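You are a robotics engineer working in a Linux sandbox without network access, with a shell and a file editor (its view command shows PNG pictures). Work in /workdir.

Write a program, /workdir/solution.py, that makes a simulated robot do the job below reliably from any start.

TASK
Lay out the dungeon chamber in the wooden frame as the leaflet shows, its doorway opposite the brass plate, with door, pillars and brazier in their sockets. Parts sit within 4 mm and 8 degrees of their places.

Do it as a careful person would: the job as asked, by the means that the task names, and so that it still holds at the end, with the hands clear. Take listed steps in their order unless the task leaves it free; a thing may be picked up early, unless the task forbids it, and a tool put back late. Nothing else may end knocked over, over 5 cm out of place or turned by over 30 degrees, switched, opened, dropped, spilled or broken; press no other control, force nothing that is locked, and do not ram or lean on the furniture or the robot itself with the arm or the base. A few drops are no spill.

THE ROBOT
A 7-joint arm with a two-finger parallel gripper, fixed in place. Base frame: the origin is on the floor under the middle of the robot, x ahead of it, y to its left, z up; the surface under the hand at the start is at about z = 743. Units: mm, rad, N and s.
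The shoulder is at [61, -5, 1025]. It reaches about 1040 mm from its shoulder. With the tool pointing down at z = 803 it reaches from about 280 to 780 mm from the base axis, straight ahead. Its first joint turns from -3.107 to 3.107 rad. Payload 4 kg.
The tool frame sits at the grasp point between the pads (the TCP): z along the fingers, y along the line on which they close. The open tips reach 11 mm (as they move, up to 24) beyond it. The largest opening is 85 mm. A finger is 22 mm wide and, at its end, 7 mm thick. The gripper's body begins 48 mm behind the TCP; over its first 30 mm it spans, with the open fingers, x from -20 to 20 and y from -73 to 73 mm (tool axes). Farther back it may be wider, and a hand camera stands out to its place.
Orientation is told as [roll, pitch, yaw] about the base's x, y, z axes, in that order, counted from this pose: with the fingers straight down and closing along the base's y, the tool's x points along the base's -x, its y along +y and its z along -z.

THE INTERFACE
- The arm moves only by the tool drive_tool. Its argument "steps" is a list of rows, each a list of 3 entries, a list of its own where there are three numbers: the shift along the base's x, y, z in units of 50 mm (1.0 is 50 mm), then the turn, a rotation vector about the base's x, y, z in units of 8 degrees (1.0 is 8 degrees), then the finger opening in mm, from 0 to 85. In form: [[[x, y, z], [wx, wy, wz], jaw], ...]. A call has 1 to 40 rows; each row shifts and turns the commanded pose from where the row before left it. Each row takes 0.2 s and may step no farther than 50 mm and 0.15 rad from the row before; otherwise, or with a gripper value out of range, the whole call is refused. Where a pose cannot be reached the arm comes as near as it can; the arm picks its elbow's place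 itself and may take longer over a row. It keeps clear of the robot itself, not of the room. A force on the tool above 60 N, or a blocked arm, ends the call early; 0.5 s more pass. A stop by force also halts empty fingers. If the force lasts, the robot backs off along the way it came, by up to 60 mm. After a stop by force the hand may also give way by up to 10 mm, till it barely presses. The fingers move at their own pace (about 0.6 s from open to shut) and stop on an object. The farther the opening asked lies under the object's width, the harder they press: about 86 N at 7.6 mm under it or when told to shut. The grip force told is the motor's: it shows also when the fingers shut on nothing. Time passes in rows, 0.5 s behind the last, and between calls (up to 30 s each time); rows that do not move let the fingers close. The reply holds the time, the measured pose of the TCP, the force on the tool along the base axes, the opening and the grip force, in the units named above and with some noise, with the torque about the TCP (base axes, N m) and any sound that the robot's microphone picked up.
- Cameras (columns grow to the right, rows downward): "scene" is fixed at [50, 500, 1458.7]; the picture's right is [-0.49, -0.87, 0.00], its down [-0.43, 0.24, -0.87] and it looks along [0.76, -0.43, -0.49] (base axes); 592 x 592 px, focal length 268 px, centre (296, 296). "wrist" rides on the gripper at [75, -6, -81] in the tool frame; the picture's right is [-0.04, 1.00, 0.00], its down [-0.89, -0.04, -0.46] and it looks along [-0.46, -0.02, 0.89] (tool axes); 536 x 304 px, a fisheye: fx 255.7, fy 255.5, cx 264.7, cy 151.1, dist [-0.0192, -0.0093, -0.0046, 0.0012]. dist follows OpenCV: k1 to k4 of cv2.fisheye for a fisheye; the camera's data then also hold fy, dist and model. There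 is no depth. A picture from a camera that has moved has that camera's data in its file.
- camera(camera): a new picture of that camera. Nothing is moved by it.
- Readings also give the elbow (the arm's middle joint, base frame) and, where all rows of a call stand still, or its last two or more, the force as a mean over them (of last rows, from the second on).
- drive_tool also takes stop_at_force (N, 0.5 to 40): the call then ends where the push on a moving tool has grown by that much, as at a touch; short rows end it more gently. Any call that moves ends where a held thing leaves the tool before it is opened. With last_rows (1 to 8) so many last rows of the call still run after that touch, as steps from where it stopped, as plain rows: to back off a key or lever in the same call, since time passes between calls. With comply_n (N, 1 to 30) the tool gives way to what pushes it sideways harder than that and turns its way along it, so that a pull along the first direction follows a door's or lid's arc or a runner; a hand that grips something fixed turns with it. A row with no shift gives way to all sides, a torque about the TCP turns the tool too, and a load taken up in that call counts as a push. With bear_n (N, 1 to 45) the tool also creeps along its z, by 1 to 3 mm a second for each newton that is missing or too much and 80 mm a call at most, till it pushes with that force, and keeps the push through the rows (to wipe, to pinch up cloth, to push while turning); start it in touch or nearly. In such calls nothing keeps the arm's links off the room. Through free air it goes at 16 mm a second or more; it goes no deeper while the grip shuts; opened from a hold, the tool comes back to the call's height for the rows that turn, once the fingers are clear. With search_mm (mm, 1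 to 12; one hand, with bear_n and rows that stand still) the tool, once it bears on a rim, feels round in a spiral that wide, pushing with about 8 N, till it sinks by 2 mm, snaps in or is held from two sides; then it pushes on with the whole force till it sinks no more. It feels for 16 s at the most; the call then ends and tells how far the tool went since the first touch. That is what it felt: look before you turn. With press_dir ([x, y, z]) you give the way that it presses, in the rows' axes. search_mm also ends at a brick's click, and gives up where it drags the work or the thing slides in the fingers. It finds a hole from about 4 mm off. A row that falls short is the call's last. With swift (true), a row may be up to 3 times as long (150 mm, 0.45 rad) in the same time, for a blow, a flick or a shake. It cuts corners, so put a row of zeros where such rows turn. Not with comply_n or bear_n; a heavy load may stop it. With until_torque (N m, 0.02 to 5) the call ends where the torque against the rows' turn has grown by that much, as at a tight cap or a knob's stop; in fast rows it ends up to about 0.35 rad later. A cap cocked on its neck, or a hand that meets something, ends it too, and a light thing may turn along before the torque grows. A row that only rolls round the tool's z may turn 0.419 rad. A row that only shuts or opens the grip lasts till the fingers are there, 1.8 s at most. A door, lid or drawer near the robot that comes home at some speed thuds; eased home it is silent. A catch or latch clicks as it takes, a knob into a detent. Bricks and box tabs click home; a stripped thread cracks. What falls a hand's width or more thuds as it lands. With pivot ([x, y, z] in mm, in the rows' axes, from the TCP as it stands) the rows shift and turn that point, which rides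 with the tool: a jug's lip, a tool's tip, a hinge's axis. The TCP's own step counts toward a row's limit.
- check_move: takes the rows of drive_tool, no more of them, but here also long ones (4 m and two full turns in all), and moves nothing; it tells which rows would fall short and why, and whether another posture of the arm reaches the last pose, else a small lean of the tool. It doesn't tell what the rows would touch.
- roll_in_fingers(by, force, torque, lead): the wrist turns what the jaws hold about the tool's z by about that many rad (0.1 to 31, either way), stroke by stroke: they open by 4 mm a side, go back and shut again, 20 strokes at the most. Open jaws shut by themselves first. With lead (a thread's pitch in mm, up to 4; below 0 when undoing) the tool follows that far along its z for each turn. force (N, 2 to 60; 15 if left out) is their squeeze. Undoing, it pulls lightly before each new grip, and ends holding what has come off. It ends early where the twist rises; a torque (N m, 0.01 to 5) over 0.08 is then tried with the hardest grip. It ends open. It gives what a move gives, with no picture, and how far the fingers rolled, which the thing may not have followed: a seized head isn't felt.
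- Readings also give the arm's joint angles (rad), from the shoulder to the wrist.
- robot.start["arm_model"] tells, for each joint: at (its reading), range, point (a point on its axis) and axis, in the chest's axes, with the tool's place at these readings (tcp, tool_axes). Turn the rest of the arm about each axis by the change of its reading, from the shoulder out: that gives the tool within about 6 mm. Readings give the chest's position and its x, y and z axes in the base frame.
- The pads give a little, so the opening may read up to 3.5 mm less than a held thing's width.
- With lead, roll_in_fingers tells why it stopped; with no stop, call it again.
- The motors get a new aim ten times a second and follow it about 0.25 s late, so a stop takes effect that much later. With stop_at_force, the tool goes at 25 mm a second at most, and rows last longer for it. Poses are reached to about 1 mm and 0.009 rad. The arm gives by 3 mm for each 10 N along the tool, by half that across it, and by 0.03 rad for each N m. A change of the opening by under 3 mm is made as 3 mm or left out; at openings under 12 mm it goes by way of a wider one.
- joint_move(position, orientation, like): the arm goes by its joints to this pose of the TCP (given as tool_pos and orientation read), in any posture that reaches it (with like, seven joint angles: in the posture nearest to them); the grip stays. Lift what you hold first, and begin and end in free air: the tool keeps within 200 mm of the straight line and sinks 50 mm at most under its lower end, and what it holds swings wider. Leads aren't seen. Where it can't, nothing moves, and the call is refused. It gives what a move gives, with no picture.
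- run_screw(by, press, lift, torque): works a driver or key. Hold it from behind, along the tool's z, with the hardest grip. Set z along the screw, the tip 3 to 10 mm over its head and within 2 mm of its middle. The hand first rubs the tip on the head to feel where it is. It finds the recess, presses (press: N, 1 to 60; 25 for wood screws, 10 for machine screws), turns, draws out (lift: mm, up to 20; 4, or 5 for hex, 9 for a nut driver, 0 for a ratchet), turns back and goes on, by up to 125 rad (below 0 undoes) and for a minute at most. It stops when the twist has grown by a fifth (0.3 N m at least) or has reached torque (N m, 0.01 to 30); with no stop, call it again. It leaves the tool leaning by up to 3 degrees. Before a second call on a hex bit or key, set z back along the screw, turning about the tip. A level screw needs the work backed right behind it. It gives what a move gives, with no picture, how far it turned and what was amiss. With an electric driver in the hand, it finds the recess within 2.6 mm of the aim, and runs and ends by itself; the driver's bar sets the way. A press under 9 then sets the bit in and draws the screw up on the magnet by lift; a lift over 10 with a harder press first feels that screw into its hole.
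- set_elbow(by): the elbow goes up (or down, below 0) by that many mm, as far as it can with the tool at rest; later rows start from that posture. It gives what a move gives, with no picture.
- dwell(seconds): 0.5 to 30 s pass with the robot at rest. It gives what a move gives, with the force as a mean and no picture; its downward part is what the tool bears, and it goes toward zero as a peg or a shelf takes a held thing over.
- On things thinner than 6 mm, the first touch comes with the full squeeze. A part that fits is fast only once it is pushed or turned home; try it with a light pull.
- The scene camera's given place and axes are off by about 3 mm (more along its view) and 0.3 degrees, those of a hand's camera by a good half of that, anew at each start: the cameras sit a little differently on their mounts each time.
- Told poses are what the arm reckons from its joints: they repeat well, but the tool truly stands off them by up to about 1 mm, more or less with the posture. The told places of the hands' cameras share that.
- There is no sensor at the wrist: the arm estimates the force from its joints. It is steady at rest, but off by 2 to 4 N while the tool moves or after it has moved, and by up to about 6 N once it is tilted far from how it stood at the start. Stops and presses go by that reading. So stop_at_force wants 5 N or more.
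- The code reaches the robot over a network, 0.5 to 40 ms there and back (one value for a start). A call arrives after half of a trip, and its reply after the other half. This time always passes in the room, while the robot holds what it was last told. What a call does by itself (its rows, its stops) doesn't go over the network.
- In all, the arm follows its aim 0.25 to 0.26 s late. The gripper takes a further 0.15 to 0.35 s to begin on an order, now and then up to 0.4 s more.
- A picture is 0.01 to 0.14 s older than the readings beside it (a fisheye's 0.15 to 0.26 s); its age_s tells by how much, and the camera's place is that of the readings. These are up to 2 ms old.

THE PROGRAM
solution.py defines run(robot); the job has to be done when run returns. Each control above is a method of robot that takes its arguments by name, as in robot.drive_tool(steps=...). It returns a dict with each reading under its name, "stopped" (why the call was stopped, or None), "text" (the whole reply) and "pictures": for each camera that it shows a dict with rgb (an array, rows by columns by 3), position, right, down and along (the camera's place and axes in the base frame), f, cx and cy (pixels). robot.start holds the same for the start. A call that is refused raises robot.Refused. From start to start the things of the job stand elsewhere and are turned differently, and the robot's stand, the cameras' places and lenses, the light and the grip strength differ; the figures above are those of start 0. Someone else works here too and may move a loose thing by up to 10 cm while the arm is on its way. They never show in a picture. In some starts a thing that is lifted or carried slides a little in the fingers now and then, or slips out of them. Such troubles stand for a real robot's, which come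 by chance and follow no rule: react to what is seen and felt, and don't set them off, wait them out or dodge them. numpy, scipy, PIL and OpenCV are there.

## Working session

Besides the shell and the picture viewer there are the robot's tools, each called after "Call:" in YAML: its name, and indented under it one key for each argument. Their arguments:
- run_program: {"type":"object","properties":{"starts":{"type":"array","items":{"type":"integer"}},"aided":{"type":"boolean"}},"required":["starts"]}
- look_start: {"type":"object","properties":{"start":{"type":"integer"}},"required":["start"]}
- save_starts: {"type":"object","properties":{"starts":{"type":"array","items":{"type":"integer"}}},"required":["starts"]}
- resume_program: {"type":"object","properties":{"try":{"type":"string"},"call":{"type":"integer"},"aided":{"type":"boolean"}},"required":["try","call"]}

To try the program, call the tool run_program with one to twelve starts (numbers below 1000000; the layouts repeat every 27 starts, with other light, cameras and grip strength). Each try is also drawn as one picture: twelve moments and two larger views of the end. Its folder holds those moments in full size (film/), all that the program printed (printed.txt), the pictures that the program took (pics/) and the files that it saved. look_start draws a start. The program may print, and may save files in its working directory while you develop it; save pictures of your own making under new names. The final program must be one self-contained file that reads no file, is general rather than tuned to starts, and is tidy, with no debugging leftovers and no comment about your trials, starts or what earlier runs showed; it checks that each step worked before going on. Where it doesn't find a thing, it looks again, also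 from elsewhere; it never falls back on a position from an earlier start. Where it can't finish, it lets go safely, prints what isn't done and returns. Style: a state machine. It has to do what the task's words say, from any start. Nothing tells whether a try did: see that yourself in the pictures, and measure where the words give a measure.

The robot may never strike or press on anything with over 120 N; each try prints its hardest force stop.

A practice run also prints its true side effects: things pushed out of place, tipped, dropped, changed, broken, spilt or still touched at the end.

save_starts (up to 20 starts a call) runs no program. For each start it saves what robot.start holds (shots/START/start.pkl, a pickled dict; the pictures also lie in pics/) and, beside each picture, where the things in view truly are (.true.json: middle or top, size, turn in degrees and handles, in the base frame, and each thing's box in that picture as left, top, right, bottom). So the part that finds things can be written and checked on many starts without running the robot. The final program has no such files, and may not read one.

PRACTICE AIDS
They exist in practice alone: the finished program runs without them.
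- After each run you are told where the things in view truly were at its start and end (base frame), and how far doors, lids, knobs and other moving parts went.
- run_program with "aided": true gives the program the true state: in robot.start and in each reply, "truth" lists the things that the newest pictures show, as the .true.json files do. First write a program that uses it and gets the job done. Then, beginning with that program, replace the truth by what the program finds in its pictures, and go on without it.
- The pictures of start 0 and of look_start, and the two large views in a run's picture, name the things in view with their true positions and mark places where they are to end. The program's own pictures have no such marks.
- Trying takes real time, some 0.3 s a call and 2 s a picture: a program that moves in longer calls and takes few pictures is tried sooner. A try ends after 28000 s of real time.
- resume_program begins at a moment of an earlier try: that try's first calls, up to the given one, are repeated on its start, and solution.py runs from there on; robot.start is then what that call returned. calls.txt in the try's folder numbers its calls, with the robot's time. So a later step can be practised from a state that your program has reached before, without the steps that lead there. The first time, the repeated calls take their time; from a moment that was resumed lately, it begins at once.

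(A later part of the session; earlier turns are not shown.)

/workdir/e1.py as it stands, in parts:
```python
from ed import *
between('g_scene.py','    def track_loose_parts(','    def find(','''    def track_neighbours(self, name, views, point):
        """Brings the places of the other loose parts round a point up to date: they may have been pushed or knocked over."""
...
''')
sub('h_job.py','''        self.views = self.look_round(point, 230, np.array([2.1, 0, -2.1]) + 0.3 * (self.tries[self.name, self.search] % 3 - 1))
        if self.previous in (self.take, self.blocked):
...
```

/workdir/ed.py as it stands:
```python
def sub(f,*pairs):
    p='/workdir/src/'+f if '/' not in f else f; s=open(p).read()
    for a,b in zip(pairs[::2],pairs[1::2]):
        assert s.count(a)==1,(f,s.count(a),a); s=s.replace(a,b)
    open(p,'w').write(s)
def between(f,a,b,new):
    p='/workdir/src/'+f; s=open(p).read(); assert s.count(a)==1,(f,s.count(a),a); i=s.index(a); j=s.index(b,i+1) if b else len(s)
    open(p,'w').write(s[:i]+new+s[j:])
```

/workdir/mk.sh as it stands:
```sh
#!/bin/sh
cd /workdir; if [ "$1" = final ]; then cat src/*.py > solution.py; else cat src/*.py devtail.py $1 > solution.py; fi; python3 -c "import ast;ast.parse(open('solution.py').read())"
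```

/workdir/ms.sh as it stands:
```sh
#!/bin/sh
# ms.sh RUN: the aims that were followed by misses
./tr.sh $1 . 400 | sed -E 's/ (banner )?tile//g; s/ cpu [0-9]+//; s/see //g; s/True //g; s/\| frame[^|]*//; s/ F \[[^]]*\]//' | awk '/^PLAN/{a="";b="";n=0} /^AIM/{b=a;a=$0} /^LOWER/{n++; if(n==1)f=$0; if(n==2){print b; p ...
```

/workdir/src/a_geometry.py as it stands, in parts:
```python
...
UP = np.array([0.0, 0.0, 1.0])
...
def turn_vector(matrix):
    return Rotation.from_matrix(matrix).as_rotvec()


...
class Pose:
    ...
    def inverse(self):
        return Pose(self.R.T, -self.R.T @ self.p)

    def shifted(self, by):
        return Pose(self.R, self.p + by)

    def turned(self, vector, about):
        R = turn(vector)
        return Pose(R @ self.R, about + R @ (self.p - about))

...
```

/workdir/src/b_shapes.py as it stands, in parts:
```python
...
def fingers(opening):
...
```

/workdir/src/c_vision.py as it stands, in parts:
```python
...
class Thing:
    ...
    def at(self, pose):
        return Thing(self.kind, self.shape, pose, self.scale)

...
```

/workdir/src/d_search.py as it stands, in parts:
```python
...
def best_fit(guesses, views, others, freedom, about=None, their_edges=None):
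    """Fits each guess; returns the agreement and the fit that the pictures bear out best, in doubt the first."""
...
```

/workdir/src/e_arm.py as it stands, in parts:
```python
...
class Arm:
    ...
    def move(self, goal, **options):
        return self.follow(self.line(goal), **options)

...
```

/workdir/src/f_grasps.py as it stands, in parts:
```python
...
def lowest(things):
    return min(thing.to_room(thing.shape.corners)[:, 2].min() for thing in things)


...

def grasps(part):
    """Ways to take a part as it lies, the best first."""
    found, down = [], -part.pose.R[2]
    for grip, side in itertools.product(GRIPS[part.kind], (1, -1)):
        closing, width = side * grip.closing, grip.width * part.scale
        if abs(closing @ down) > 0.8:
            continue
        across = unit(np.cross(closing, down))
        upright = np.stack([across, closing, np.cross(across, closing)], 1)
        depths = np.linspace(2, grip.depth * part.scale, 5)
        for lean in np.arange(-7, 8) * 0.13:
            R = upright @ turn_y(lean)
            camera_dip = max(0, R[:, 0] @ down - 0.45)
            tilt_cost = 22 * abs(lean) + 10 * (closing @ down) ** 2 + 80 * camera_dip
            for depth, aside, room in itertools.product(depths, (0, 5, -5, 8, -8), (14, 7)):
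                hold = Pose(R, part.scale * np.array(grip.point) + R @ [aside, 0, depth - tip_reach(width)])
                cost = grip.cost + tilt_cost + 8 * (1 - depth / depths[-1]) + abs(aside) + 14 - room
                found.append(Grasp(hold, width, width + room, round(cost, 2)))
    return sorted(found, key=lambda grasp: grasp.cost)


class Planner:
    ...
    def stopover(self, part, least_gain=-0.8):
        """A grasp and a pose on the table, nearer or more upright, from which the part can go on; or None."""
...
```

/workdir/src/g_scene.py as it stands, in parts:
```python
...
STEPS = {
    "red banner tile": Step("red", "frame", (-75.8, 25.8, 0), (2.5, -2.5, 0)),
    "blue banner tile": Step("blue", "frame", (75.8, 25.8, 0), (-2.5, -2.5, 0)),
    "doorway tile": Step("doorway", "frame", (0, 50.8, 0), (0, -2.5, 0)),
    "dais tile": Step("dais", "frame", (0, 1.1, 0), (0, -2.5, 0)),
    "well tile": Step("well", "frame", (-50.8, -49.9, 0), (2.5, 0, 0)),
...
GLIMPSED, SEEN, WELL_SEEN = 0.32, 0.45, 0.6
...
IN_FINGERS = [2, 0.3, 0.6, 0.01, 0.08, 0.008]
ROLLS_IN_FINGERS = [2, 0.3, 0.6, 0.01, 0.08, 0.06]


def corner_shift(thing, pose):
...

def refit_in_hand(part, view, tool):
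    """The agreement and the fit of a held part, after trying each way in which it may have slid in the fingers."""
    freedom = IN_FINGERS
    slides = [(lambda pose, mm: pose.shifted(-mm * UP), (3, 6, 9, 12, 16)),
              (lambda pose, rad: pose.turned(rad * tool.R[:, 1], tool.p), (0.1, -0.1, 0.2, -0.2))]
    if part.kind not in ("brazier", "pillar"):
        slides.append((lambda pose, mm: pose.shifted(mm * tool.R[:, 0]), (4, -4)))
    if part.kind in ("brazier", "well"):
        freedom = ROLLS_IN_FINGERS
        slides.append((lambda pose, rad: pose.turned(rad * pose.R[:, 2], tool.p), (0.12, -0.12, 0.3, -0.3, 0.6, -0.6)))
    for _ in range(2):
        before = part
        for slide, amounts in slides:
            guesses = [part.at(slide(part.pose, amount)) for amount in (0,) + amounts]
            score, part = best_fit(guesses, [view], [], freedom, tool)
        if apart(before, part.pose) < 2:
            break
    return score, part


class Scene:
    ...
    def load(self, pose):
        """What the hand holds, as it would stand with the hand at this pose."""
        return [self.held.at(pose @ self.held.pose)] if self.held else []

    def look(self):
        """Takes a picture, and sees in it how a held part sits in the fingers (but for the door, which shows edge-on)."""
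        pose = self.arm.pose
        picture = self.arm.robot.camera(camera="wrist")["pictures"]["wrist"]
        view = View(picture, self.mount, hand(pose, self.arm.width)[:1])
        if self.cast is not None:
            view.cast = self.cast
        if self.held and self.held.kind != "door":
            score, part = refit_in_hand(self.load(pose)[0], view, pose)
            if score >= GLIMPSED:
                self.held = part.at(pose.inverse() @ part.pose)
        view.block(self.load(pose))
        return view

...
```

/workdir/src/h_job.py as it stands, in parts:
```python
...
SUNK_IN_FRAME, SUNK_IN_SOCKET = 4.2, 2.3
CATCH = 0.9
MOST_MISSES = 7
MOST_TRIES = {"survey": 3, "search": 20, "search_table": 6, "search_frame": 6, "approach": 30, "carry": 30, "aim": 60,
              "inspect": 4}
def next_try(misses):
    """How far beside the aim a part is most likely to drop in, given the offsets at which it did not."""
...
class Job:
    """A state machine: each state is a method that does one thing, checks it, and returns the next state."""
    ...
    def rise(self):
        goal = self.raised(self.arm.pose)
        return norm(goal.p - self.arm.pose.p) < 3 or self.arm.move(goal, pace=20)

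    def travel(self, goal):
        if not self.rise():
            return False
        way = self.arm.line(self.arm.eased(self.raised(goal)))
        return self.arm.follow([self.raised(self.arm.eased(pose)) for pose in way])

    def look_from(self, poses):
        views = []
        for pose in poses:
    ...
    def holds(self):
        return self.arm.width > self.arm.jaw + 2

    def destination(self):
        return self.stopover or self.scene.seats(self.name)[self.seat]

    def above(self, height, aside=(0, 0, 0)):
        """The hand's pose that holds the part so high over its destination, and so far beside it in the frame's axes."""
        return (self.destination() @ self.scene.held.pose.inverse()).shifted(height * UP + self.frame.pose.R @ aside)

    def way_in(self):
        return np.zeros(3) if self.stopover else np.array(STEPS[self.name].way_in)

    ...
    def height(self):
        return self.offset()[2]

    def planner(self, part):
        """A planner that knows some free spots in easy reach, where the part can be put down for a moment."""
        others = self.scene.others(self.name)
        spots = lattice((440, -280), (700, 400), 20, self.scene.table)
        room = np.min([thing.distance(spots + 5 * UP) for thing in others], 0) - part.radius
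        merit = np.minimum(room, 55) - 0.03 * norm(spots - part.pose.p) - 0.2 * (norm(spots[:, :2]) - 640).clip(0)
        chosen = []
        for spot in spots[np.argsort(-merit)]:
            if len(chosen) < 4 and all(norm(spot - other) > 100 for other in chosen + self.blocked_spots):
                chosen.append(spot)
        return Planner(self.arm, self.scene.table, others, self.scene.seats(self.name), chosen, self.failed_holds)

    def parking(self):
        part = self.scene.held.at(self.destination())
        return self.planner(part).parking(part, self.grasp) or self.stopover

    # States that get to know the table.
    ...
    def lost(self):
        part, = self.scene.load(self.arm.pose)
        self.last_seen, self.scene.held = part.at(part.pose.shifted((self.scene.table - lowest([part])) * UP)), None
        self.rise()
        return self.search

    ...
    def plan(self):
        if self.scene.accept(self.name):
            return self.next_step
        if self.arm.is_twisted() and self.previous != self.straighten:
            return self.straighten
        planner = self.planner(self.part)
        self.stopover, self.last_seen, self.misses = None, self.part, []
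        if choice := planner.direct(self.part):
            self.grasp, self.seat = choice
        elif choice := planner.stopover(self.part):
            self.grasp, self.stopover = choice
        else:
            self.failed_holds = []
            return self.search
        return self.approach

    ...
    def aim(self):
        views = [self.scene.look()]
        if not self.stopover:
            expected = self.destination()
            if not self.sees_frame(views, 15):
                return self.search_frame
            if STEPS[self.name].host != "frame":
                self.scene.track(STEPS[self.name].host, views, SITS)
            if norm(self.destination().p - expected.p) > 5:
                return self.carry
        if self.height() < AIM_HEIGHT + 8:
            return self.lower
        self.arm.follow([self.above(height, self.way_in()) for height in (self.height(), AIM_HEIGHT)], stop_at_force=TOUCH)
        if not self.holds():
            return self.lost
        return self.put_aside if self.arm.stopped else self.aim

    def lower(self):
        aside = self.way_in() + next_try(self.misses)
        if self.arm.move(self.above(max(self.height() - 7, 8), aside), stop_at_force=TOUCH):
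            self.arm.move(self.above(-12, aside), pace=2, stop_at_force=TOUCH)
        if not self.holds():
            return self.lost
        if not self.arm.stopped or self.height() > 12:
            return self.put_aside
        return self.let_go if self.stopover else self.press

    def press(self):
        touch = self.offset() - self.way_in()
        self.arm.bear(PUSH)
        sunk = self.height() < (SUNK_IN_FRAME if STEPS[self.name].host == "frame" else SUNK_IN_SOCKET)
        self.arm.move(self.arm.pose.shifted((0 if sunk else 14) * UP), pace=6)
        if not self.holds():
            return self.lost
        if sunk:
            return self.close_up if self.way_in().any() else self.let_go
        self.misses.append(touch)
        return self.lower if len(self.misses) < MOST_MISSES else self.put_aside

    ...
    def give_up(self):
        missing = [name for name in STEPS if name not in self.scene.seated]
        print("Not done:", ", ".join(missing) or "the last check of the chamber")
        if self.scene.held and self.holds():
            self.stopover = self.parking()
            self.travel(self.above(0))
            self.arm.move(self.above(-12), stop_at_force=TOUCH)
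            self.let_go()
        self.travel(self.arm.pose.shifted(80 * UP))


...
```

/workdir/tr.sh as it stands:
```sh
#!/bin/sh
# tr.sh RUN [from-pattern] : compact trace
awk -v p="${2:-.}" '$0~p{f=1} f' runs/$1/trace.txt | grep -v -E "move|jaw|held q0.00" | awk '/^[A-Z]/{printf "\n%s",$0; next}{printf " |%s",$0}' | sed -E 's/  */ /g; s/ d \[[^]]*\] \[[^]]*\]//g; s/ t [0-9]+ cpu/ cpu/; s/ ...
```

View /workdir/pics/a.png

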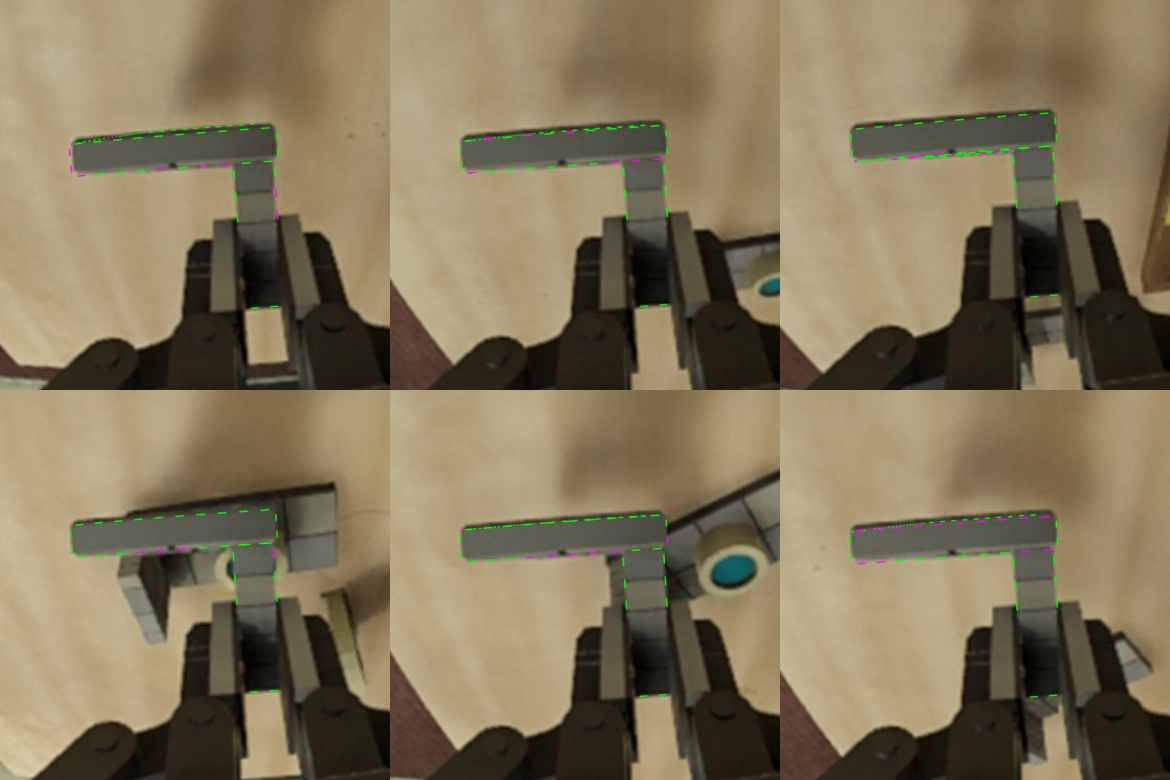

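```bash
cd /workdir && python3 - <<'EOF'
from ed import *
sub('g_scene.py',
'''ROLLS_IN_FINGERS = [2, 0.3, 0.6, 0.01, 0.08, 0.06]
''','''ROLLS_IN_FINGERS = [2, 0.3, 0.6, 0.01, 0.08, 0.06]
HANGS_IN_FINGERS = [4, 0.3, 4, 0.01, 0.08, 0.008]
''',
'''def refit_in_hand(part, view, tool):
    """The agreement and the fit of a held part, after trying each way in which it may have slid in the fingers."""
    freedom = IN_FINGERS
''','''def swings(part, tool):
    """How a part that is held off its middle may hang once it has swung down about the pads."""
    pads, axis = tool([0, 0, 14]), tool.R[:, 1]
    lever = part.middle - pads
    plumb = np.arctan2(np.cross(lever, -UP) @ axis, -lever[2])
    angles = np.arange(0.3, abs(plumb) + 0.2, 0.1) if abs(np.cross(lever, UP) @ axis) > 15 else []
    return [part.at(part.pose.turned(np.sign(plumb) * rad * axis, pads).shifted(-mm * UP))
            for rad in angles for mm in (0, 5, 10, 15)]


def refit_in_hand(part, view, tool):
    """The agreement and the fit of a held part, after trying each way in which it may have slid in the fingers."""
    hanging_score, hanging = best_fit(swings(part, tool), [view], [], HANGS_IN_FINGERS, tool)
    freedom = IN_FINGERS
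''',
'''            break
    return score, part
''','''            break
    return (hanging_score, hanging) if score < WELL_SEEN and hanging_score > max(SEEN, score + 0.1) else (score, part)
''')
sub('h_job.py',
'''        part = self.scene.held.at(self.destination())
        return self.planner(part).parking(part, self.grasp) or self.stopover
''','''        """A pose on the table for the held part: level, or as nearly so as the hand can lean."""
        part, planned = self.scene.held.at(self.destination()), self.grasp.hold
        swing = turn_vector((planned @ self.scene.held.pose).R)
        for hold in (planned.turned(-share * swing, planned.p) for share in (1, 0.7, 0.4, 0)):
            if level := self.planner(part).parking(part, self.grasp._replace(hold=hold)):
                return self.scene.grounded(part.at(level @ hold @ self.scene.held.pose)).pose
        return self.stopover
''',
'''        part, = self.scene.load(self.arm.pose)
        self.last_seen, self.scene.held = part.at(part.pose.shifted((self.scene.table - lowest([part])) * UP)), None
''','''        self.last_seen, self.scene.held = self.scene.grounded(*self.scene.load(self.arm.pose)), None
''',
'''        views = [self.scene.look()]
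        if not self.stopover:
            expected''','''        views = [self.scene.look()]
        if (self.scene.held.pose @ self.grasp.hold).tilt > MOST_SWING:
            return self.put_aside
        if not self.stopover:
            expected''',
'MOST_MISSES = 7\n','MOST_MISSES, MOST_SWING = 7, 0.25\n',
'''        self.stopover, self.last_seen, self.misses = None, self.part, []
''','''        self.stopover, self.last_seen, self.misses, self.blocked_spots = None, self.part, [], []
''',
'''        self.rise()
        if not self.holds():
            return self.lost
        if self.stopover:
            self.blocked_spots.append(self.stopover.p)
        self.stopover, self.misses = self.parking(), []
''','''        if self.blocked_spots and self.arm.stopped:  # it touches down early on every spot, so it hangs low
            return self.let_go
        self.rise()
        if not self.holds():
            return self.lost
        if self.stopover:
            self.blocked_spots.append(self.stopover.p)
        self.stopover, self.misses = self.parking(), []
        self.grasp = self.grasp._replace(hold=self.scene.held.pose.inverse())
''')
sub('g_scene.py','''    def look(self):
''','''    def grounded(self, part):
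        """The part, moved straight up or down till it touches the table."""
        return part.at(part.pose.shifted((self.table - lowest([part])) * UP))

    def look(self):
''')
EOF
grep -n "def put_aside" -A 16 src/h_job.py
```

```text
342:    def put_aside(self):
343-        """The part does not go down as expected: it is set on the table, to be seen and taken anew."""
344-        if self.blocked_spots and self.arm.stopped:  # it touches down early on every spot, so it hangs low
345-            return self.let_go
346-        self.rise()
347-        if not self.holds():
348-            return self.lost
349-        if self.stopover:
350-            self.blocked_spots.append(self.stopover.p)
351-        self.stopover, self.misses = self.parking(), []
352-        self.grasp = self.grasp._replace(hold=self.scene.held.pose.inverse())
353-        return self.carry
354-
355-    def let_go(self):
356-        if self.scene.held:
357-            there = self.destination().shifted(self.frame.pose.R @ (self.offset() * [1, 1, 0]))
358-            self.scene.things[self.name], self.scene.held = self.scene.held.at(there), None
```

```bash
cd /workdir && python3 - <<'EOF'
from ed import *
sub('g_scene.py','''    def grounded(self, part):
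        """The part, moved straight up or down till it touches the table."""
        return part.at(part.pose.shifted((self.table - lowest([part])) * UP))

''','')
sub('h_job.py','''        self.last_seen, self.scene.held = self.scene.grounded(*self.scene.load(self.arm.pose)), None
''','''        part, = self.scene.load(self.arm.pose)
        self.last_seen, self.scene.held = lowered(part, self.scene.table), None
''','''self.scene.grounded(part.at(level @ hold @ self.scene.held.pose)).pose''','''lowered(part.at(level @ hold @ self.scene.held.pose), lowest([part.at(level)])).pose''')
sub('f_grasps.py','''def grasps(part):''','''def lowered(thing, level):
    """The thing, moved straight down or up till its lowest point is at that level."""
    return thing.at(thing.pose.shifted((level - lowest([thing])) * UP))


def grasps(part):''')
EOF
python3 mkres.py 028_start115 'doorway tile' && cat >> extra.py <<'EOF'
_sv = Job.survey
def survey(s):
    _sv(s); s.name = 'doorway tile'; s.plan(); s.scene.held = s.scene.things.pop(s.name).at(s.grasp.hold.inverse()); s.arm.jaw = 3.3
    return s.aim
Job.survey = survey
EOF
./mk.sh extra.py
```

```text
resume 028_start115 at call 69
```

Call:
resume_program:
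  try: "028_start115"
  call: 77
  aided: true

```text
start 115: the program ran to its end; ended at 472 s after 180 calls; force stops 0; side effects: none; picture: runs/029_start115/film.png
truly, at the start (base frame, mm): terrain frame middle [676.0, 133.0, 753.0], turned -84.0 degrees; red banner tile middle [521.0, -197.0, 767.0], turned 104.0 degrees; blue banner tile middle [746.0, 337.0, 767.0], turned 130.0 degrees; doorway tile middle [765.0, -119.0, 767.0], turned -85.0 degrees; dais tile middle [521.0, 450.0, 756.0], turned -38.0 degrees; well tile middle [553.0, -67.0, 767.0], turned 12.0 degrees; stair tile middle [454.0, 296.0, 767.0], turned -76.0 degrees; arched door middle [651.0, -264.0, 773.0], turned 108.0 degrees; stone pillar middle [557.0, 352.0, 772.0], turned -112.0 degrees; stone pillar middle [738.0, 454.0, 772.0], turned -53.0 degrees; brazier middle [679.0, -79.0, 767.0], turned -69.0 degrees
truly, at the end (base frame, mm): terrain frame middle [676.0, 133.0, 753.0], turned -84.0 degrees; red banner tile middle [695.0, 215.0, 779.0], turned -84.0 degrees; blue banner tile middle [712.0, 57.0, 779.0], turned -84.0 degrees; doorway tile middle [729.0, 140.0, 779.0], turned -84.0 degrees; dais tile middle [678.0, 134.0, 769.0], turned 96.0 degrees; well tile middle [618.0, 181.0, 779.0], turned -84.0 degrees; stair tile middle [630.0, 76.0, 779.0], turned -84.0 degrees; arched door middle [744.0, 141.0, 790.0], turned -84.0 degrees; stone pillar middle [698.0, 68.0, 789.0], turned -84.0 degrees; stone pillar middle [684.0, 200.0, 789.0], turned 6.0 degrees; brazier middle [678.0, 133.0, 801.0], turned -84.0 degrees; leaflet middle [984.0, 114.0, 869.0], turned -79.0 degrees
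The chamber is laid out.
{'put_aside': 1, 'search': 1, 'approach': 9} cpu 35
```

```bash
cd /workdir && ./tr.sh 029_start115 . 230 | head -20; for r in 113 118 56; do echo == $r; ./ms.sh 028_start$r | cut -c1-330; done
```

```text
STRAIGHTEN [None] call 1 cpu 1
PLAN [doorway tile] call 1 cpu 1 | cost 5.7 width 10.3 hold [-36.7 20. 39.1] stopover [ 520. -280. 742.2] q [-0. 1.3 0. 0.5 0.3 1.4 1.6] tilt 0
AIM [doorway tile] call 1 cpu 1 | held q0.20/0.75 err [-1.4 2.9 -4.4] yaw 0.3 tilt 53/47
PUT_ASIDE [doorway tile] call 2 cpu 2
CARRY [doorway tile] call 3 cpu 2
AIM [doorway tile] call 4 cpu 2 | held q0.34/0.76 err [-1.8 -1.7 -6.7] yaw -0.3 tilt 31/26
AIM [doorway tile] call 6 cpu 3 | held q0.64/0.91 err [-2.4 -1.7 -6.3] yaw -1.3 tilt 32/26
LOWER [doorway tile] call 7 cpu 3 | offset [ 0.2 0.4 -10.1] F [1.9 0.4 2.6]
LET_GO [doorway tile] call 9 cpu 3
CHECK [doorway tile] call 11 cpu 3 | see doorway tile False q0.28 err [ 1.4 -6.7 23.3] yaw 3.2 tilt 32/0
SEARCH [doorway tile] call 12 cpu 3 | see doorway tile True q0.52 err [-0.6 -0.2 -1.2] yaw 0.1 tilt 1/0
PLAN [doorway tile] call 19 cpu 17 | cost 0.0 width 10.3 hold [35.8 20. 39.2] stopover None q [ 0.1 0.7 0. 1.9 0. 0.6 -0.9] tilt 1
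APPROACH [doorway tile] call 19 cpu 17 | see doorway tile True q0.79 err [-0.8 0.2 -1.1] yaw 0.1 tilt 1/0
TAKE [doorway tile] call 21 cpu 17 | see doorway tile True q0.72 err [ 0.8 0.3 -0.9] yaw 0.2 tilt 1/0
CARRY [doorway tile] call 24 cpu 17
AIM [doorway tile] call 26 cpu 17 | held q0.50/0.82 err [ 0.3 -1.5 0.5] yaw 0.1 tilt 1/1 | see frame True q0.65 err [-0.3 -0.6 -0.1] yaw 0.1 tilt 0/0
AIM [doorway tile] call 28 cpu 18 | held q0.46/0.70 err [ 0.5 -1.2 -0.2] yaw 0.1 tilt 0/1 | see frame True q0.71 err [ 0.7 -0.6 0.3] yaw -0.1 tilt 0/0
LOWER [doorway tile] call 29 cpu 19 | offset [ 0.1 -2.5 0.1] F [1.5 0.6 0. ]
PRESS [doorway tile] call 31 cpu 19 | offset [-0.1 -1.3 0.2] F [2.6 1.4 5.3]
== 113
AIM [door] call 156 | doorway q0.69 err [ 0.7 -0.1 -0.8] yaw 0.6 tilt 0/0
AIM [door] call 158 | doorway q0.74 err [ 1.1 0.5 -1. ] yaw 0.2 tilt 0/0
LOWER [door] call 159 | offset [-0.9 -0.2 9. ] [-0.6 0.2 10.1]  [-0.8 -0.2 9. ]  [-0.7 0. 8.8]  [-0.4 -0.1 8.9]  [-0.5 0.9 11.1]  [-0.4 0.5 12.5]  PUT_ASIDE
AIM [door] call 203 | doorway q0.70 err [0.2 0.1 0.4] yaw 0.1 tilt 0/0
AIM [door] call 205 | doorway q0.67 err [0.5 0.1 0.6] yaw -0.5 tilt 0/0
LOWER [door] call 206 | offset [-0.3 -0.6 2.9] [0.2 0.1 7.1]  LET_GO
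== 118
AIM [doorway] call 79 | held q0.72/0.73 err [-0.5 -0.4 0.6] yaw 0.2 tilt 1/0 
AIM [doorway] call 81 | held q0.55/0.65 err [-0.7 -0.8 2.8] yaw -0.5 tilt 4/0 
LOWER [doorway] call 82 | offset [-0.4 -2.7 5.9] [-0.3 -1.3 5.7]  [ 0.4 -2.4 5.7]  [-0.7 -4.3 5.4]  [ 0.7 -2.3 5.6]  [ 0.7 -2.1 5.1]  [ 0.6 -3.9 5.1]  PUT_ASIDE
AIM [brazier] call 277 | held q0.78/0.80 err [-1.5 -1. -1.2] yaw 1.1 tilt 1/1 | dais q0.71 err [-0.1 -1.3 -0.7] yaw -0.2 tilt 0/0
AIM [brazier] call 279 | held q0.78/0.79 err [-1.7 -0.6 -1.2] yaw 0.8 tilt 0/0 | dais q0.77 err [-0.5 -1. 0.4] yaw -0.1 tilt 0/0
LOWER [brazier] call 280 | offset [0.7 0.5 3.4] [-0.2 -0.5 2.3]  LET_GO
== 56
AIM [door] call 155 | doorway q0.71 err [ 0.6 0.5 -0.6] yaw 0.1 tilt 0/0
AIM [door] call 157 | doorway q0.79 err [ 0.4 0.9 -0.2] yaw -0.3 tilt 0/0
LOWER [door] call 158 | offset [0.7 0.2 5.7] [-0.5 -0.6 6. ]  [-0.6 1.1 10.4]  [ 0.3 -1.8 10.7]  [ 0.3 -0.5 5.9]  [ 0.1 1.5 10.9]  [-1.4 -0. 9. ]  PUT_ASIDE
AIM [door] call 204 | doorway q0.69 err [-0.1 0.1 -0.9] yaw -0.1 tilt 0/0
AIM [door] call 206 | doorway q0.73 err [ 0.1 0.1 -0.7] yaw 0.1 tilt 0/0
LOWER [door] call 207 | offset [-0.1 0.4 2.9] [ 0.5 -0.4 3. ]  [-1.3 -0.3 7.2]  [-0.2 -1.5 2.9]  [0.8 1.4 7.8]  [-1.2 1.7 7.7]  [ 2.7 -0.4 7.5]  PUT_ASIDE
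```

```bash
cd /workdir && python3 - <<'EOF'
from ed import *
sub('h_job.py',
'''    def planner(self, part):''','''    def sunk_level(self):
        """The height under which the part is in. It is higher where the rim was felt higher, as after a slide."""
        level = SUNK_IN_FRAME if STEPS[self.name].host == "frame" else SUNK_IN_SOCKET
        return max([level] + [miss[2] - 1.5 * level for miss in self.misses])

    def planner(self, part):''',
'''        aside = self.way_in() + next_try(self.misses)
''','''        aside = self.way_in() + next_try([miss for miss in self.misses if miss[2] > self.sunk_level()])
''',
'''            self.arm.move(self.above(-12, aside), pace=2''','''            self.arm.move(self.above(-20, aside), pace=2''',
'''self.height() < (SUNK_IN_FRAME if STEPS[self.name].host == "frame" else SUNK_IN_SOCKET)''','''self.height() < self.sunk_level()''',
'self.arm.move(self.above(-12), stop','self.arm.move(self.above(-20), stop')
EOF
./mk.sh; rm -rf bak/src_029; cp -r src bak/src_029
```

```text
(no output)
```

Call:
run_program:
  starts: [135,136,137,138,139,140,141,142,143,144,145,146]
  aided: true

```text
start 135: the program ran to its end; ended at 425 s after 239 calls; force stops 0; side effects: none; picture: runs/030_start135/film.png
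truly, at the start (base frame, mm): terrain frame middle [615.0, 48.0, 752.0], turned -89.0 degrees; red banner tile middle [476.0, 278.0, 764.0], turned -157.0 degrees; blue banner tile middle [551.0, -228.0, 764.0], turned -98.0 degrees; doorway tile middle [701.0, -165.0, 764.0], turned -77.0 degrees; dais tile middle [606.0, 390.0, 755.0], turned -28.0 degrees; well tile middle [588.0, -133.0, 764.0], turned -33.0 degrees; stair tile middle [747.0, 290.0, 764.0], turned -8.0 degrees; arched door middle [671.0, -271.0, 770.0], turned 22.0 degrees; stone pillar middle [699.0, -327.0, 769.0], turned -82.0 degrees; stone pillar middle [686.0, 346.0, 769.0], turned -110.0 degrees; brazier middle [665.0, 289.0, 764.0], turned -83.0 degrees
truly, at the end (base frame, mm): terrain frame middle [615.0, 48.0, 752.0], turned -89.0 degrees; red banner tile middle [638.0, 119.0, 775.0], turned -89.0 degrees; blue banner tile middle [639.0, -22.0, 775.0], turned -89.0 degrees; doorway tile middle [662.0, 48.0, 775.0], turned -89.0 degrees; dais tile middle [616.0, 48.0, 766.0], turned 91.0 degrees; well tile middle [568.0, 95.0, 775.0], turned -89.0 degrees; stair tile middle [569.0, 2.0, 775.0], turned -90.0 degrees; arched door middle [675.0, 48.0, 785.0], turned 91.0 degrees; stone pillar middle [627.0, 107.0, 784.0], turned 1.0 degrees; stone pillar middle [627.0, -11.0, 784.0], turned 91.0 degrees; brazier middle [616.0, 48.0, 795.0], turned -89.0 degrees; leaflet middle [928.0, 151.0, 872.0], turned -95.0 degrees
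The chamber is laid out.
{'approach': 11, 'lost': 1, 'search': 1} cpu 77

start 136: the program ran to its end; ended at 410 s after 228 calls; force stops 0; side effects: none; picture: runs/030_start136/film.png
truly, at the start (base frame, mm): terrain frame middle [611.0, 159.0, 745.0], turned -80.0 degrees; red banner tile middle [741.0, 382.0, 759.0], turned -47.0 degrees; blue banner tile middle [446.0, 290.0, 759.0], turned 1.0 degrees; doorway tile middle [536.0, -43.0, 759.0], turned -7.0 degrees; dais tile middle [501.0, 487.0, 749.0], turned -19.0 degrees; well tile middle [525.0, -125.0, 759.0], turned -178.0 degrees; stair tile middle [684.0, -34.0, 759.0], turned -95.0 degrees; arched door middle [620.0, 437.0, 766.0], turned -95.0 degrees; stone pillar middle [656.0, -175.0, 765.0], turned -79.0 degrees; stone pillar middle [613.0, -132.0, 765.0], turned -95.0 degrees; brazier middle [704.0, 536.0, 759.0], turned -87.0 degrees
truly, at the end (base frame, mm): terrain frame middle [611.0, 159.0, 745.0], turned -80.0 degrees; red banner tile middle [624.0, 242.0, 772.0], turned -80.0 degrees; blue banner tile middle [651.0, 85.0, 772.0], turned -80.0 degrees; doorway tile middle [663.0, 169.0, 772.0], turned -80.0 degrees; dais tile middle [612.0, 161.0, 762.0], turned 100.0 degrees; well tile middle [550.0, 203.0, 772.0], turned -80.0 degrees; stair tile middle [567.0, 99.0, 772.0], turned -80.0 degrees; arched door middle [678.0, 172.0, 783.0], turned -80.0 degrees; stone pillar middle [614.0, 228.0, 782.0], turned 9.0 degrees; stone pillar middle [636.0, 96.0, 782.0], turned 10.0 degrees; brazier middle [612.0, 161.0, 794.0], turned -81.0 degrees; leaflet middle [942.0, 129.0, 865.0], turned -90.0 degrees
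The chamber is laid out.
{'approach': 10} cpu 69

start 137: the program ran to its end; ended at 470 s after 243 calls; force stops 0; side effects: none; picture: runs/030_start137/film.png
truly, at the start (base frame, mm): terrain frame middle [636.0, -21.0, 747.0], turned -114.0 degrees; red banner tile middle [771.0, 139.0, 759.0], turned -81.0 degrees; blue banner tile middle [426.0, -259.0, 759.0], turned -139.0 degrees; doorway tile middle [530.0, 69.0, 759.0], turned 63.0 degrees; dais tile middle [658.0, 300.0, 750.0], turned 0.0 degrees; well tile middle [681.0, -271.0, 759.0], turned 59.0 degrees; stair tile middle [583.0, -266.0, 759.0], turned -35.0 degrees; arched door middle [764.0, 250.0, 765.0], turned -108.0 degrees; stone pillar middle [564.0, -341.0, 764.0], turned -84.0 degrees; stone pillar middle [606.0, 160.0, 764.0], turned -96.0 degrees; brazier middle [522.0, -326.0, 759.0], turned -124.0 degrees
truly, at the end (base frame, mm): terrain frame middle [636.0, -21.0, 747.0], turned -114.0 degrees; red banner tile middle [687.0, 34.0, 770.0], turned -114.0 degrees; blue banner tile middle [629.0, -95.0, 770.0], turned -114.0 degrees; doorway tile middle [680.0, -40.0, 770.0], turned -114.0 degrees; dais tile middle [638.0, -21.0, 761.0], turned 66.0 degrees; well tile middle [613.0, 42.0, 770.0], turned -114.0 degrees; stair tile middle [575.0, -43.0, 770.0], turned -114.0 degrees; arched door middle [692.0, -45.0, 780.0], turned -114.0 degrees; stone pillar middle [672.0, 28.0, 779.0], turned -24.0 degrees; stone pillar middle [624.0, -80.0, 779.0], turned -24.0 degrees; brazier middle [638.0, -20.0, 790.0], turned -115.0 degrees; leaflet middle [928.0, -86.0, 864.0], turned -91.0 degrees
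The chamber is laid out.
{'approach': 10, 'search_frame': 1, 'miss': 1} cpu 100

start 138: the program ran to its end; ended at 415 s after 228 calls; force stops 0; side effects: none; picture: runs/030_start138/film.png
truly, at the start (base frame, mm): terrain frame middle [625.0, 39.0, 751.0], turned -105.0 degrees; red banner tile middle [507.0, 208.0, 764.0], turned -174.0 degrees; blue banner tile middle [586.0, -222.0, 764.0], turned -84.0 degrees; doorway tile middle [715.0, -273.0, 764.0], turned -84.0 degrees; dais tile middle [614.0, 295.0, 754.0], turned 2.0 degrees; well tile middle [557.0, -323.0, 764.0], turned 19.0 degrees; stair tile middle [794.0, 201.0, 764.0], turned 17.0 degrees; arched door middle [824.0, 277.0, 770.0], turned -127.0 degrees; stone pillar middle [660.0, -334.0, 769.0], turned -90.0 degrees; stone pillar middle [629.0, -391.0, 769.0], turned -91.0 degrees; brazier middle [673.0, 192.0, 764.0], turned -119.0 degrees
truly, at the end (base frame, mm): terrain frame middle [625.0, 39.0, 751.0], turned -105.0 degrees; red banner tile middle [669.0, 105.0, 776.0], turned -105.0 degrees; blue banner tile middle [629.0, -40.0, 776.0], turned -106.0 degrees; doorway tile middle [673.0, 25.0, 776.0], turned -105.0 degrees; dais tile middle [626.0, 40.0, 766.0], turned 75.0 degrees; well tile middle [590.0, 101.0, 776.0], turned -106.0 degrees; stair tile middle [564.0, 5.0, 776.0], turned -106.0 degrees; arched door middle [686.0, 21.0, 786.0], turned -106.0 degrees; stone pillar middle [655.0, 96.0, 785.0], turned -16.0 degrees; stone pillar middle [621.0, -24.0, 785.0], turned -16.0 degrees; brazier middle [626.0, 40.0, 796.0], turned -105.0 degrees; leaflet middle [935.0, -121.0, 879.0], turned -90.0 degrees
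The chamber is laid out.
{'approach': 10} cpu 78

start 139: the program ran to its end; ended at 445 s after 240 calls; force stops 0; side effects: none; picture: runs/030_start139/film.png
truly, at the start (base frame, mm): terrain frame middle [638.0, -52.0, 750.0], turned -85.0 degrees; red banner tile middle [809.0, 176.0, 763.0], turned -112.0 degrees; blue banner tile middle [680.0, -262.0, 763.0], turned -1.0 degrees; doorway tile middle [420.0, -259.0, 763.0], turned 172.0 degrees; dais tile middle [626.0, 292.0, 754.0], turned 1.0 degrees; well tile middle [572.0, -252.0, 763.0], turned 28.0 degrees; stair tile middle [459.0, 203.0, 763.0], turned -93.0 degrees; arched door middle [573.0, -330.0, 770.0], turned -173.0 degrees; stone pillar middle [715.0, 290.0, 769.0], turned -99.0 degrees; stone pillar middle [660.0, -351.0, 769.0], turned -132.0 degrees; brazier middle [661.0, 134.0, 763.0], turned -138.0 degrees
truly, at the end (base frame, mm): terrain frame middle [638.0, -52.0, 750.0], turned -85.0 degrees; red banner tile middle [657.0, 26.0, 775.0], turned -85.0 degrees; blue banner tile middle [670.0, -125.0, 775.0], turned -85.0 degrees; doorway tile middle [688.0, -47.0, 775.0], turned -85.0 degrees; dais tile middle [639.0, -52.0, 766.0], turned -85.0 degrees; well tile middle [584.0, -5.0, 775.0], turned -85.0 degrees; stair tile middle [593.0, -107.0, 775.0], turned -85.0 degrees; arched door middle [703.0, -46.0, 786.0], turned 95.0 degrees; stone pillar middle [657.0, -114.0, 785.0], turned -175.0 degrees; stone pillar middle [645.0, 13.0, 785.0], turned -174.0 degrees; brazier middle [639.0, -52.0, 796.0], turned -175.0 degrees; leaflet middle [898.0, -139.0, 866.0], turned -83.0 degrees
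The chamber is laid out.
{'approach': 11, 'lost': 1, 'search': 1} cpu 76

start 140: the program ran to its end; ended at 422 s after 227 calls; force stops 0; side effects: none; picture: runs/030_start140/film.png
truly, at the start (base frame, mm): terrain frame middle [640.0, 82.0, 742.0], turned -75.0 degrees; red banner tile middle [790.0, 251.0, 756.0], turned -84.0 degrees; blue banner tile middle [469.0, -192.0, 756.0], turned -91.0 degrees; doorway tile middle [701.0, -147.0, 756.0], turned -120.0 degrees; dais tile middle [546.0, 498.0, 746.0], turned -32.0 degrees; well tile middle [472.0, 251.0, 756.0], turned 110.0 degrees; stair tile middle [568.0, -104.0, 756.0], turned 149.0 degrees; arched door middle [698.0, 429.0, 763.0], turned -100.0 degrees; stone pillar middle [740.0, -243.0, 762.0], turned -68.0 degrees; stone pillar middle [650.0, 324.0, 762.0], turned -74.0 degrees; brazier middle [667.0, -251.0, 756.0], turned -114.0 degrees
truly, at the end (base frame, mm): terrain frame middle [640.0, 82.0, 742.0], turned -75.0 degrees; red banner tile middle [645.0, 165.0, 768.0], turned -75.0 degrees; blue banner tile middle [687.0, 13.0, 768.0], turned -75.0 degrees; doorway tile middle [691.0, 96.0, 768.0], turned -75.0 degrees; dais tile middle [642.0, 81.0, 759.0], turned -75.0 degrees; well tile middle [577.0, 120.0, 768.0], turned -75.0 degrees; stair tile middle [604.0, 19.0, 768.0], turned -75.0 degrees; arched door middle [706.0, 100.0, 779.0], turned 105.0 degrees; stone pillar middle [671.0, 23.0, 778.0], turned -165.0 degrees; stone pillar middle [637.0, 149.0, 778.0], turned -165.0 degrees; brazier middle [642.0, 81.0, 790.0], turned -75.0 degrees; leaflet middle [936.0, -29.0, 873.0], turned -82.0 degrees
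The chamber is laid out.
{'approach': 10} cpu 81

start 141: the program ran to its end; ended at 529 s after 288 calls; force stops 0; side effects: none; picture: runs/030_start141/film.png
truly, at the start (base frame, mm): terrain frame middle [630.0, 102.0, 751.0], turned -66.0 degrees; red banner tile middle [751.0, -162.0, 765.0], turned 7.0 degrees; blue banner tile middle [746.0, 314.0, 765.0], turned 106.0 degrees; doorway tile middle [440.0, -144.0, 765.0], turned -7.0 degrees; dais tile middle [618.0, 433.0, 755.0], turned 6.0 degrees; well tile middle [611.0, -108.0, 765.0], turned 11.0 degrees; stair tile middle [547.0, 310.0, 765.0], turned -78.0 degrees; arched door middle [770.0, 419.0, 772.0], turned -63.0 degrees; stone pillar middle [572.0, -307.0, 771.0], turned -83.0 degrees; stone pillar middle [628.0, 321.0, 771.0], turned -84.0 degrees; brazier middle [676.0, -256.0, 765.0], turned -119.0 degrees
truly, at the end (base frame, mm): terrain frame middle [630.0, 102.0, 751.0], turned -66.0 degrees; red banner tile middle [623.0, 186.0, 777.0], turned -66.0 degrees; blue banner tile middle [687.0, 39.0, 777.0], turned -66.0 degrees; doorway tile middle [679.0, 124.0, 777.0], turned -66.0 degrees; dais tile middle [631.0, 102.0, 767.0], turned -66.0 degrees; well tile middle [560.0, 130.0, 777.0], turned -66.0 degrees; stair tile middle [602.0, 33.0, 777.0], turned -67.0 degrees; arched door middle [693.0, 130.0, 789.0], turned -66.0 degrees; stone pillar middle [616.0, 169.0, 787.0], turned 114.0 degrees; stone pillar middle [669.0, 46.0, 787.0], turned -156.0 degrees; brazier middle [631.0, 103.0, 800.0], turned -67.0 degrees; leaflet middle [952.0, 28.0, 865.0], turned -97.0 degrees
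The chamber is laid out.
{'approach': 14, 'lost': 1, 'search': 1} cpu 79

start 142: the program ran to its end; ended at 675 s after 341 calls; force stops 0; side effects: none; picture: runs/030_start142/film.png
truly, at the start (base frame, mm): terrain frame middle [676.0, 133.0, 753.0], turned -84.0 degrees; red banner tile middle [521.0, -197.0, 767.0], turned 104.0 degrees; blue banner tile middle [746.0, 337.0, 767.0], turned 130.0 degrees; doorway tile middle [765.0, -119.0, 767.0], turned -85.0 degrees; dais tile middle [521.0, 450.0, 756.0], turned -38.0 degrees; well tile middle [553.0, -67.0, 767.0], turned 12.0 degrees; stair tile middle [454.0, 295.0, 767.0], turned -76.0 degrees; arched door middle [650.0, -264.0, 773.0], turned 108.0 degrees; stone pillar middle [557.0, 352.0, 772.0], turned -112.0 degrees; stone pillar middle [738.0, 454.0, 772.0], turned -53.0 degrees; brazier middle [679.0, -79.0, 767.0], turned -69.0 degrees
truly, at the end (base frame, mm): terrain frame middle [676.0, 133.0, 753.0], turned -84.0 degrees; red banner tile middle [695.0, 215.0, 779.0], turned -84.0 degrees; blue banner tile middle [711.0, 57.0, 779.0], turned -84.0 degrees; doorway tile middle [729.0, 138.0, 779.0], turned -84.0 degrees; dais tile middle [677.0, 133.0, 769.0], turned 96.0 degrees; well tile middle [618.0, 180.0, 779.0], turned -84.0 degrees; stair tile middle [629.0, 75.0, 779.0], turned -84.0 degrees; arched door middle [744.0, 139.0, 790.0], turned -84.0 degrees; stone pillar middle [683.0, 201.0, 789.0], turned 96.0 degrees; stone pillar middle [697.0, 68.0, 789.0], turned 6.0 degrees; brazier middle [678.0, 133.0, 801.0], turned -84.0 degrees; leaflet middle [984.0, 113.0, 869.0], turned -79.0 degrees
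The chamber is laid out.
{'straighten': 2, 'approach': 17, 'lost': 3, 'search': 3, 'miss': 3} cpu 109

start 143: the program ran to its end; ended at 404 s after 228 calls; force stops 0; side effects: none; picture: runs/030_start143/film.png
truly, at the start (base frame, mm): terrain frame middle [625.0, 89.0, 750.0], turned -79.0 degrees; red banner tile middle [743.0, 336.0, 763.0], turned -40.0 degrees; blue banner tile middle [531.0, -238.0, 763.0], turned -43.0 degrees; doorway tile middle [730.0, -146.0, 763.0], turned -94.0 degrees; dais tile middle [463.0, 401.0, 753.0], turned -13.0 degrees; well tile middle [440.0, 230.0, 763.0], turned -64.0 degrees; stair tile middle [433.0, -1.0, 763.0], turned -30.0 degrees; arched door middle [627.0, -102.0, 770.0], turned -74.0 degrees; stone pillar middle [573.0, 490.0, 769.0], turned -44.0 degrees; stone pillar middle [654.0, -173.0, 769.0], turned -118.0 degrees; brazier middle [587.0, 333.0, 763.0], turned -95.0 degrees
truly, at the end (base frame, mm): terrain frame middle [625.0, 89.0, 750.0], turned -79.0 degrees; red banner tile middle [637.0, 171.0, 776.0], turned -79.0 degrees; blue banner tile middle [667.0, 17.0, 776.0], turned -79.0 degrees; doorway tile middle [678.0, 99.0, 776.0], turned -79.0 degrees; dais tile middle [627.0, 89.0, 766.0], turned -79.0 degrees; well tile middle [564.0, 131.0, 776.0], turned -79.0 degrees; stair tile middle [585.0, 28.0, 776.0], turned -79.0 degrees; arched door middle [692.0, 102.0, 787.0], turned -80.0 degrees; stone pillar middle [651.0, 27.0, 786.0], turned -170.0 degrees; stone pillar middle [627.0, 156.0, 786.0], turned 11.0 degrees; brazier middle [627.0, 88.0, 798.0], turned -79.0 degrees; leaflet middle [935.0, 26.0, 871.0], turned -94.0 degrees
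The chamber is laid out.
{'approach': 10} cpu 73

start 144: the program ran to its end; ended at 402 s after 227 calls; force stops 0; side effects: none; picture: runs/030_start144/film.png
truly, at the start (base frame, mm): terrain frame middle [631.0, 13.0, 752.0], turned -47.0 degrees; red banner tile middle [582.0, 252.0, 765.0], turned 164.0 degrees; blue banner tile middle [462.0, -117.0, 765.0], turned 103.0 degrees; doorway tile middle [786.0, 265.0, 765.0], turned 32.0 degrees; dais tile middle [492.0, 339.0, 756.0], turned 26.0 degrees; well tile middle [713.0, -184.0, 765.0], turned -67.0 degrees; stair tile middle [529.0, -277.0, 765.0], turned 165.0 degrees; arched door middle [675.0, 203.0, 771.0], turned -163.0 degrees; stone pillar middle [639.0, 375.0, 770.0], turned -61.0 degrees; stone pillar middle [682.0, -362.0, 770.0], turned -108.0 degrees; brazier middle [582.0, -190.0, 765.0], turned -79.0 degrees
truly, at the end (base frame, mm): terrain frame middle [631.0, 13.0, 752.0], turned -47.0 degrees; red banner tile middle [600.0, 81.0, 776.0], turned -47.0 degrees; blue banner tile middle [697.0, -22.0, 776.0], turned -47.0 degrees; doorway tile middle [666.0, 45.0, 776.0], turned -47.0 degrees; dais tile middle [632.0, 13.0, 767.0], turned -47.0 degrees; well tile middle [565.0, 16.0, 776.0], turned -47.0 degrees; stair tile middle [630.0, -53.0, 776.0], turned -47.0 degrees; arched door middle [676.0, 55.0, 786.0], turned 133.0 degrees; stone pillar middle [681.0, -21.0, 785.0], turned -136.0 degrees; stone pillar middle [600.0, 64.0, 785.0], turned -136.0 degrees; brazier middle [632.0, 14.0, 796.0], turned -46.0 degrees; leaflet middle [978.0, 40.0, 870.0], turned -92.0 degrees
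The chamber is laid out.
{'approach': 10} cpu 73

start 145: the program ran to its end; ended at 516 s after 265 calls; force stops 0; side effects: none; picture: runs/030_start145/film.png
truly, at the start (base frame, mm): terrain frame middle [618.0, 85.0, 752.0], turned -88.0 degrees; red banner tile middle [735.0, 255.0, 766.0], turned -94.0 degrees; blue banner tile middle [578.0, 301.0, 766.0], turned 137.0 degrees; doorway tile middle [524.0, -203.0, 766.0], turned 16.0 degrees; dais tile middle [487.0, 431.0, 755.0], turned 10.0 degrees; well tile middle [579.0, -118.0, 766.0], turned -2.0 degrees; stair tile middle [713.0, -164.0, 766.0], turned -86.0 degrees; arched door middle [769.0, 368.0, 772.0], turned -58.0 degrees; stone pillar middle [641.0, -171.0, 771.0], turned -94.0 degrees; stone pillar middle [693.0, 316.0, 771.0], turned -47.0 degrees; brazier middle [669.0, -362.0, 766.0], turned -104.0 degrees
truly, at the end (base frame, mm): terrain frame middle [618.0, 85.0, 752.0], turned -88.0 degrees; red banner tile middle [642.0, 166.0, 778.0], turned -88.0 degrees; blue banner tile middle [648.0, 6.0, 778.0], turned -88.0 degrees; doorway tile middle [672.0, 86.0, 778.0], turned -88.0 degrees; dais tile middle [619.0, 86.0, 768.0], turned 92.0 degrees; well tile middle [563.0, 137.0, 778.0], turned -88.0 degrees; stair tile middle [567.0, 30.0, 778.0], turned -88.0 degrees; arched door middle [687.0, 86.0, 789.0], turned -88.0 degrees; stone pillar middle [630.0, 152.0, 788.0], turned 2.0 degrees; stone pillar middle [635.0, 19.0, 788.0], turned 2.0 degrees; brazier middle [619.0, 85.0, 801.0], turned -88.0 degrees; leaflet middle [952.0, 62.0, 882.0], turned -84.0 degrees
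The chamber is laid out.
{'approach': 11, 'search_table': 1, 'search': 1} cpu 118

start 146: the program ran to its end; ended at 556 s after 316 calls; force stops 0; side effects: none; picture: runs/030_start146/film.png
truly, at the start (base frame, mm): terrain frame middle [632.0, 52.0, 750.0], turned -127.0 degrees; red banner tile middle [755.0, 220.0, 763.0], turned -100.0 degrees; blue banner tile middle [738.0, -227.0, 763.0], turned -172.0 degrees; doorway tile middle [549.0, -161.0, 763.0], turned -179.0 degrees; dais tile middle [598.0, 359.0, 753.0], turned -14.0 degrees; well tile middle [562.0, 244.0, 763.0], turned -117.0 degrees; stair tile middle [529.0, -239.0, 763.0], turned -170.0 degrees; arched door middle [603.0, -279.0, 769.0], turned -132.0 degrees; stone pillar middle [703.0, 338.0, 768.0], turned -107.0 degrees; stone pillar middle [598.0, -399.0, 768.0], turned -140.0 degrees; brazier middle [626.0, 227.0, 763.0], turned -110.0 degrees
truly, at the end (base frame, mm): terrain frame middle [632.0, 52.0, 750.0], turned -127.0 degrees; red banner tile middle [697.0, 97.0, 775.0], turned -127.0 degrees; blue banner tile middle [608.0, -23.0, 775.0], turned -127.0 degrees; doorway tile middle [672.0, 23.0, 775.0], turned -126.0 degrees; dais tile middle [632.0, 52.0, 765.0], turned 53.0 degrees; well tile middle [622.0, 122.0, 775.0], turned -127.0 degrees; stair tile middle [563.0, 42.0, 775.0], turned -126.0 degrees; arched door middle [684.0, 15.0, 785.0], turned -126.0 degrees; stone pillar middle [606.0, -7.0, 784.0], turned -37.0 degrees; stone pillar middle [680.0, 95.0, 784.0], turned -37.0 degrees; brazier middle [632.0, 52.0, 796.0], turned -127.0 degrees; leaflet middle [975.0, 97.0, 866.0], turned -100.0 degrees
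The chamber is laid out.
{'approach': 15, 'lost': 2, 'search': 2, 'miss': 2, 'put_aside': 1} cpu 85
```

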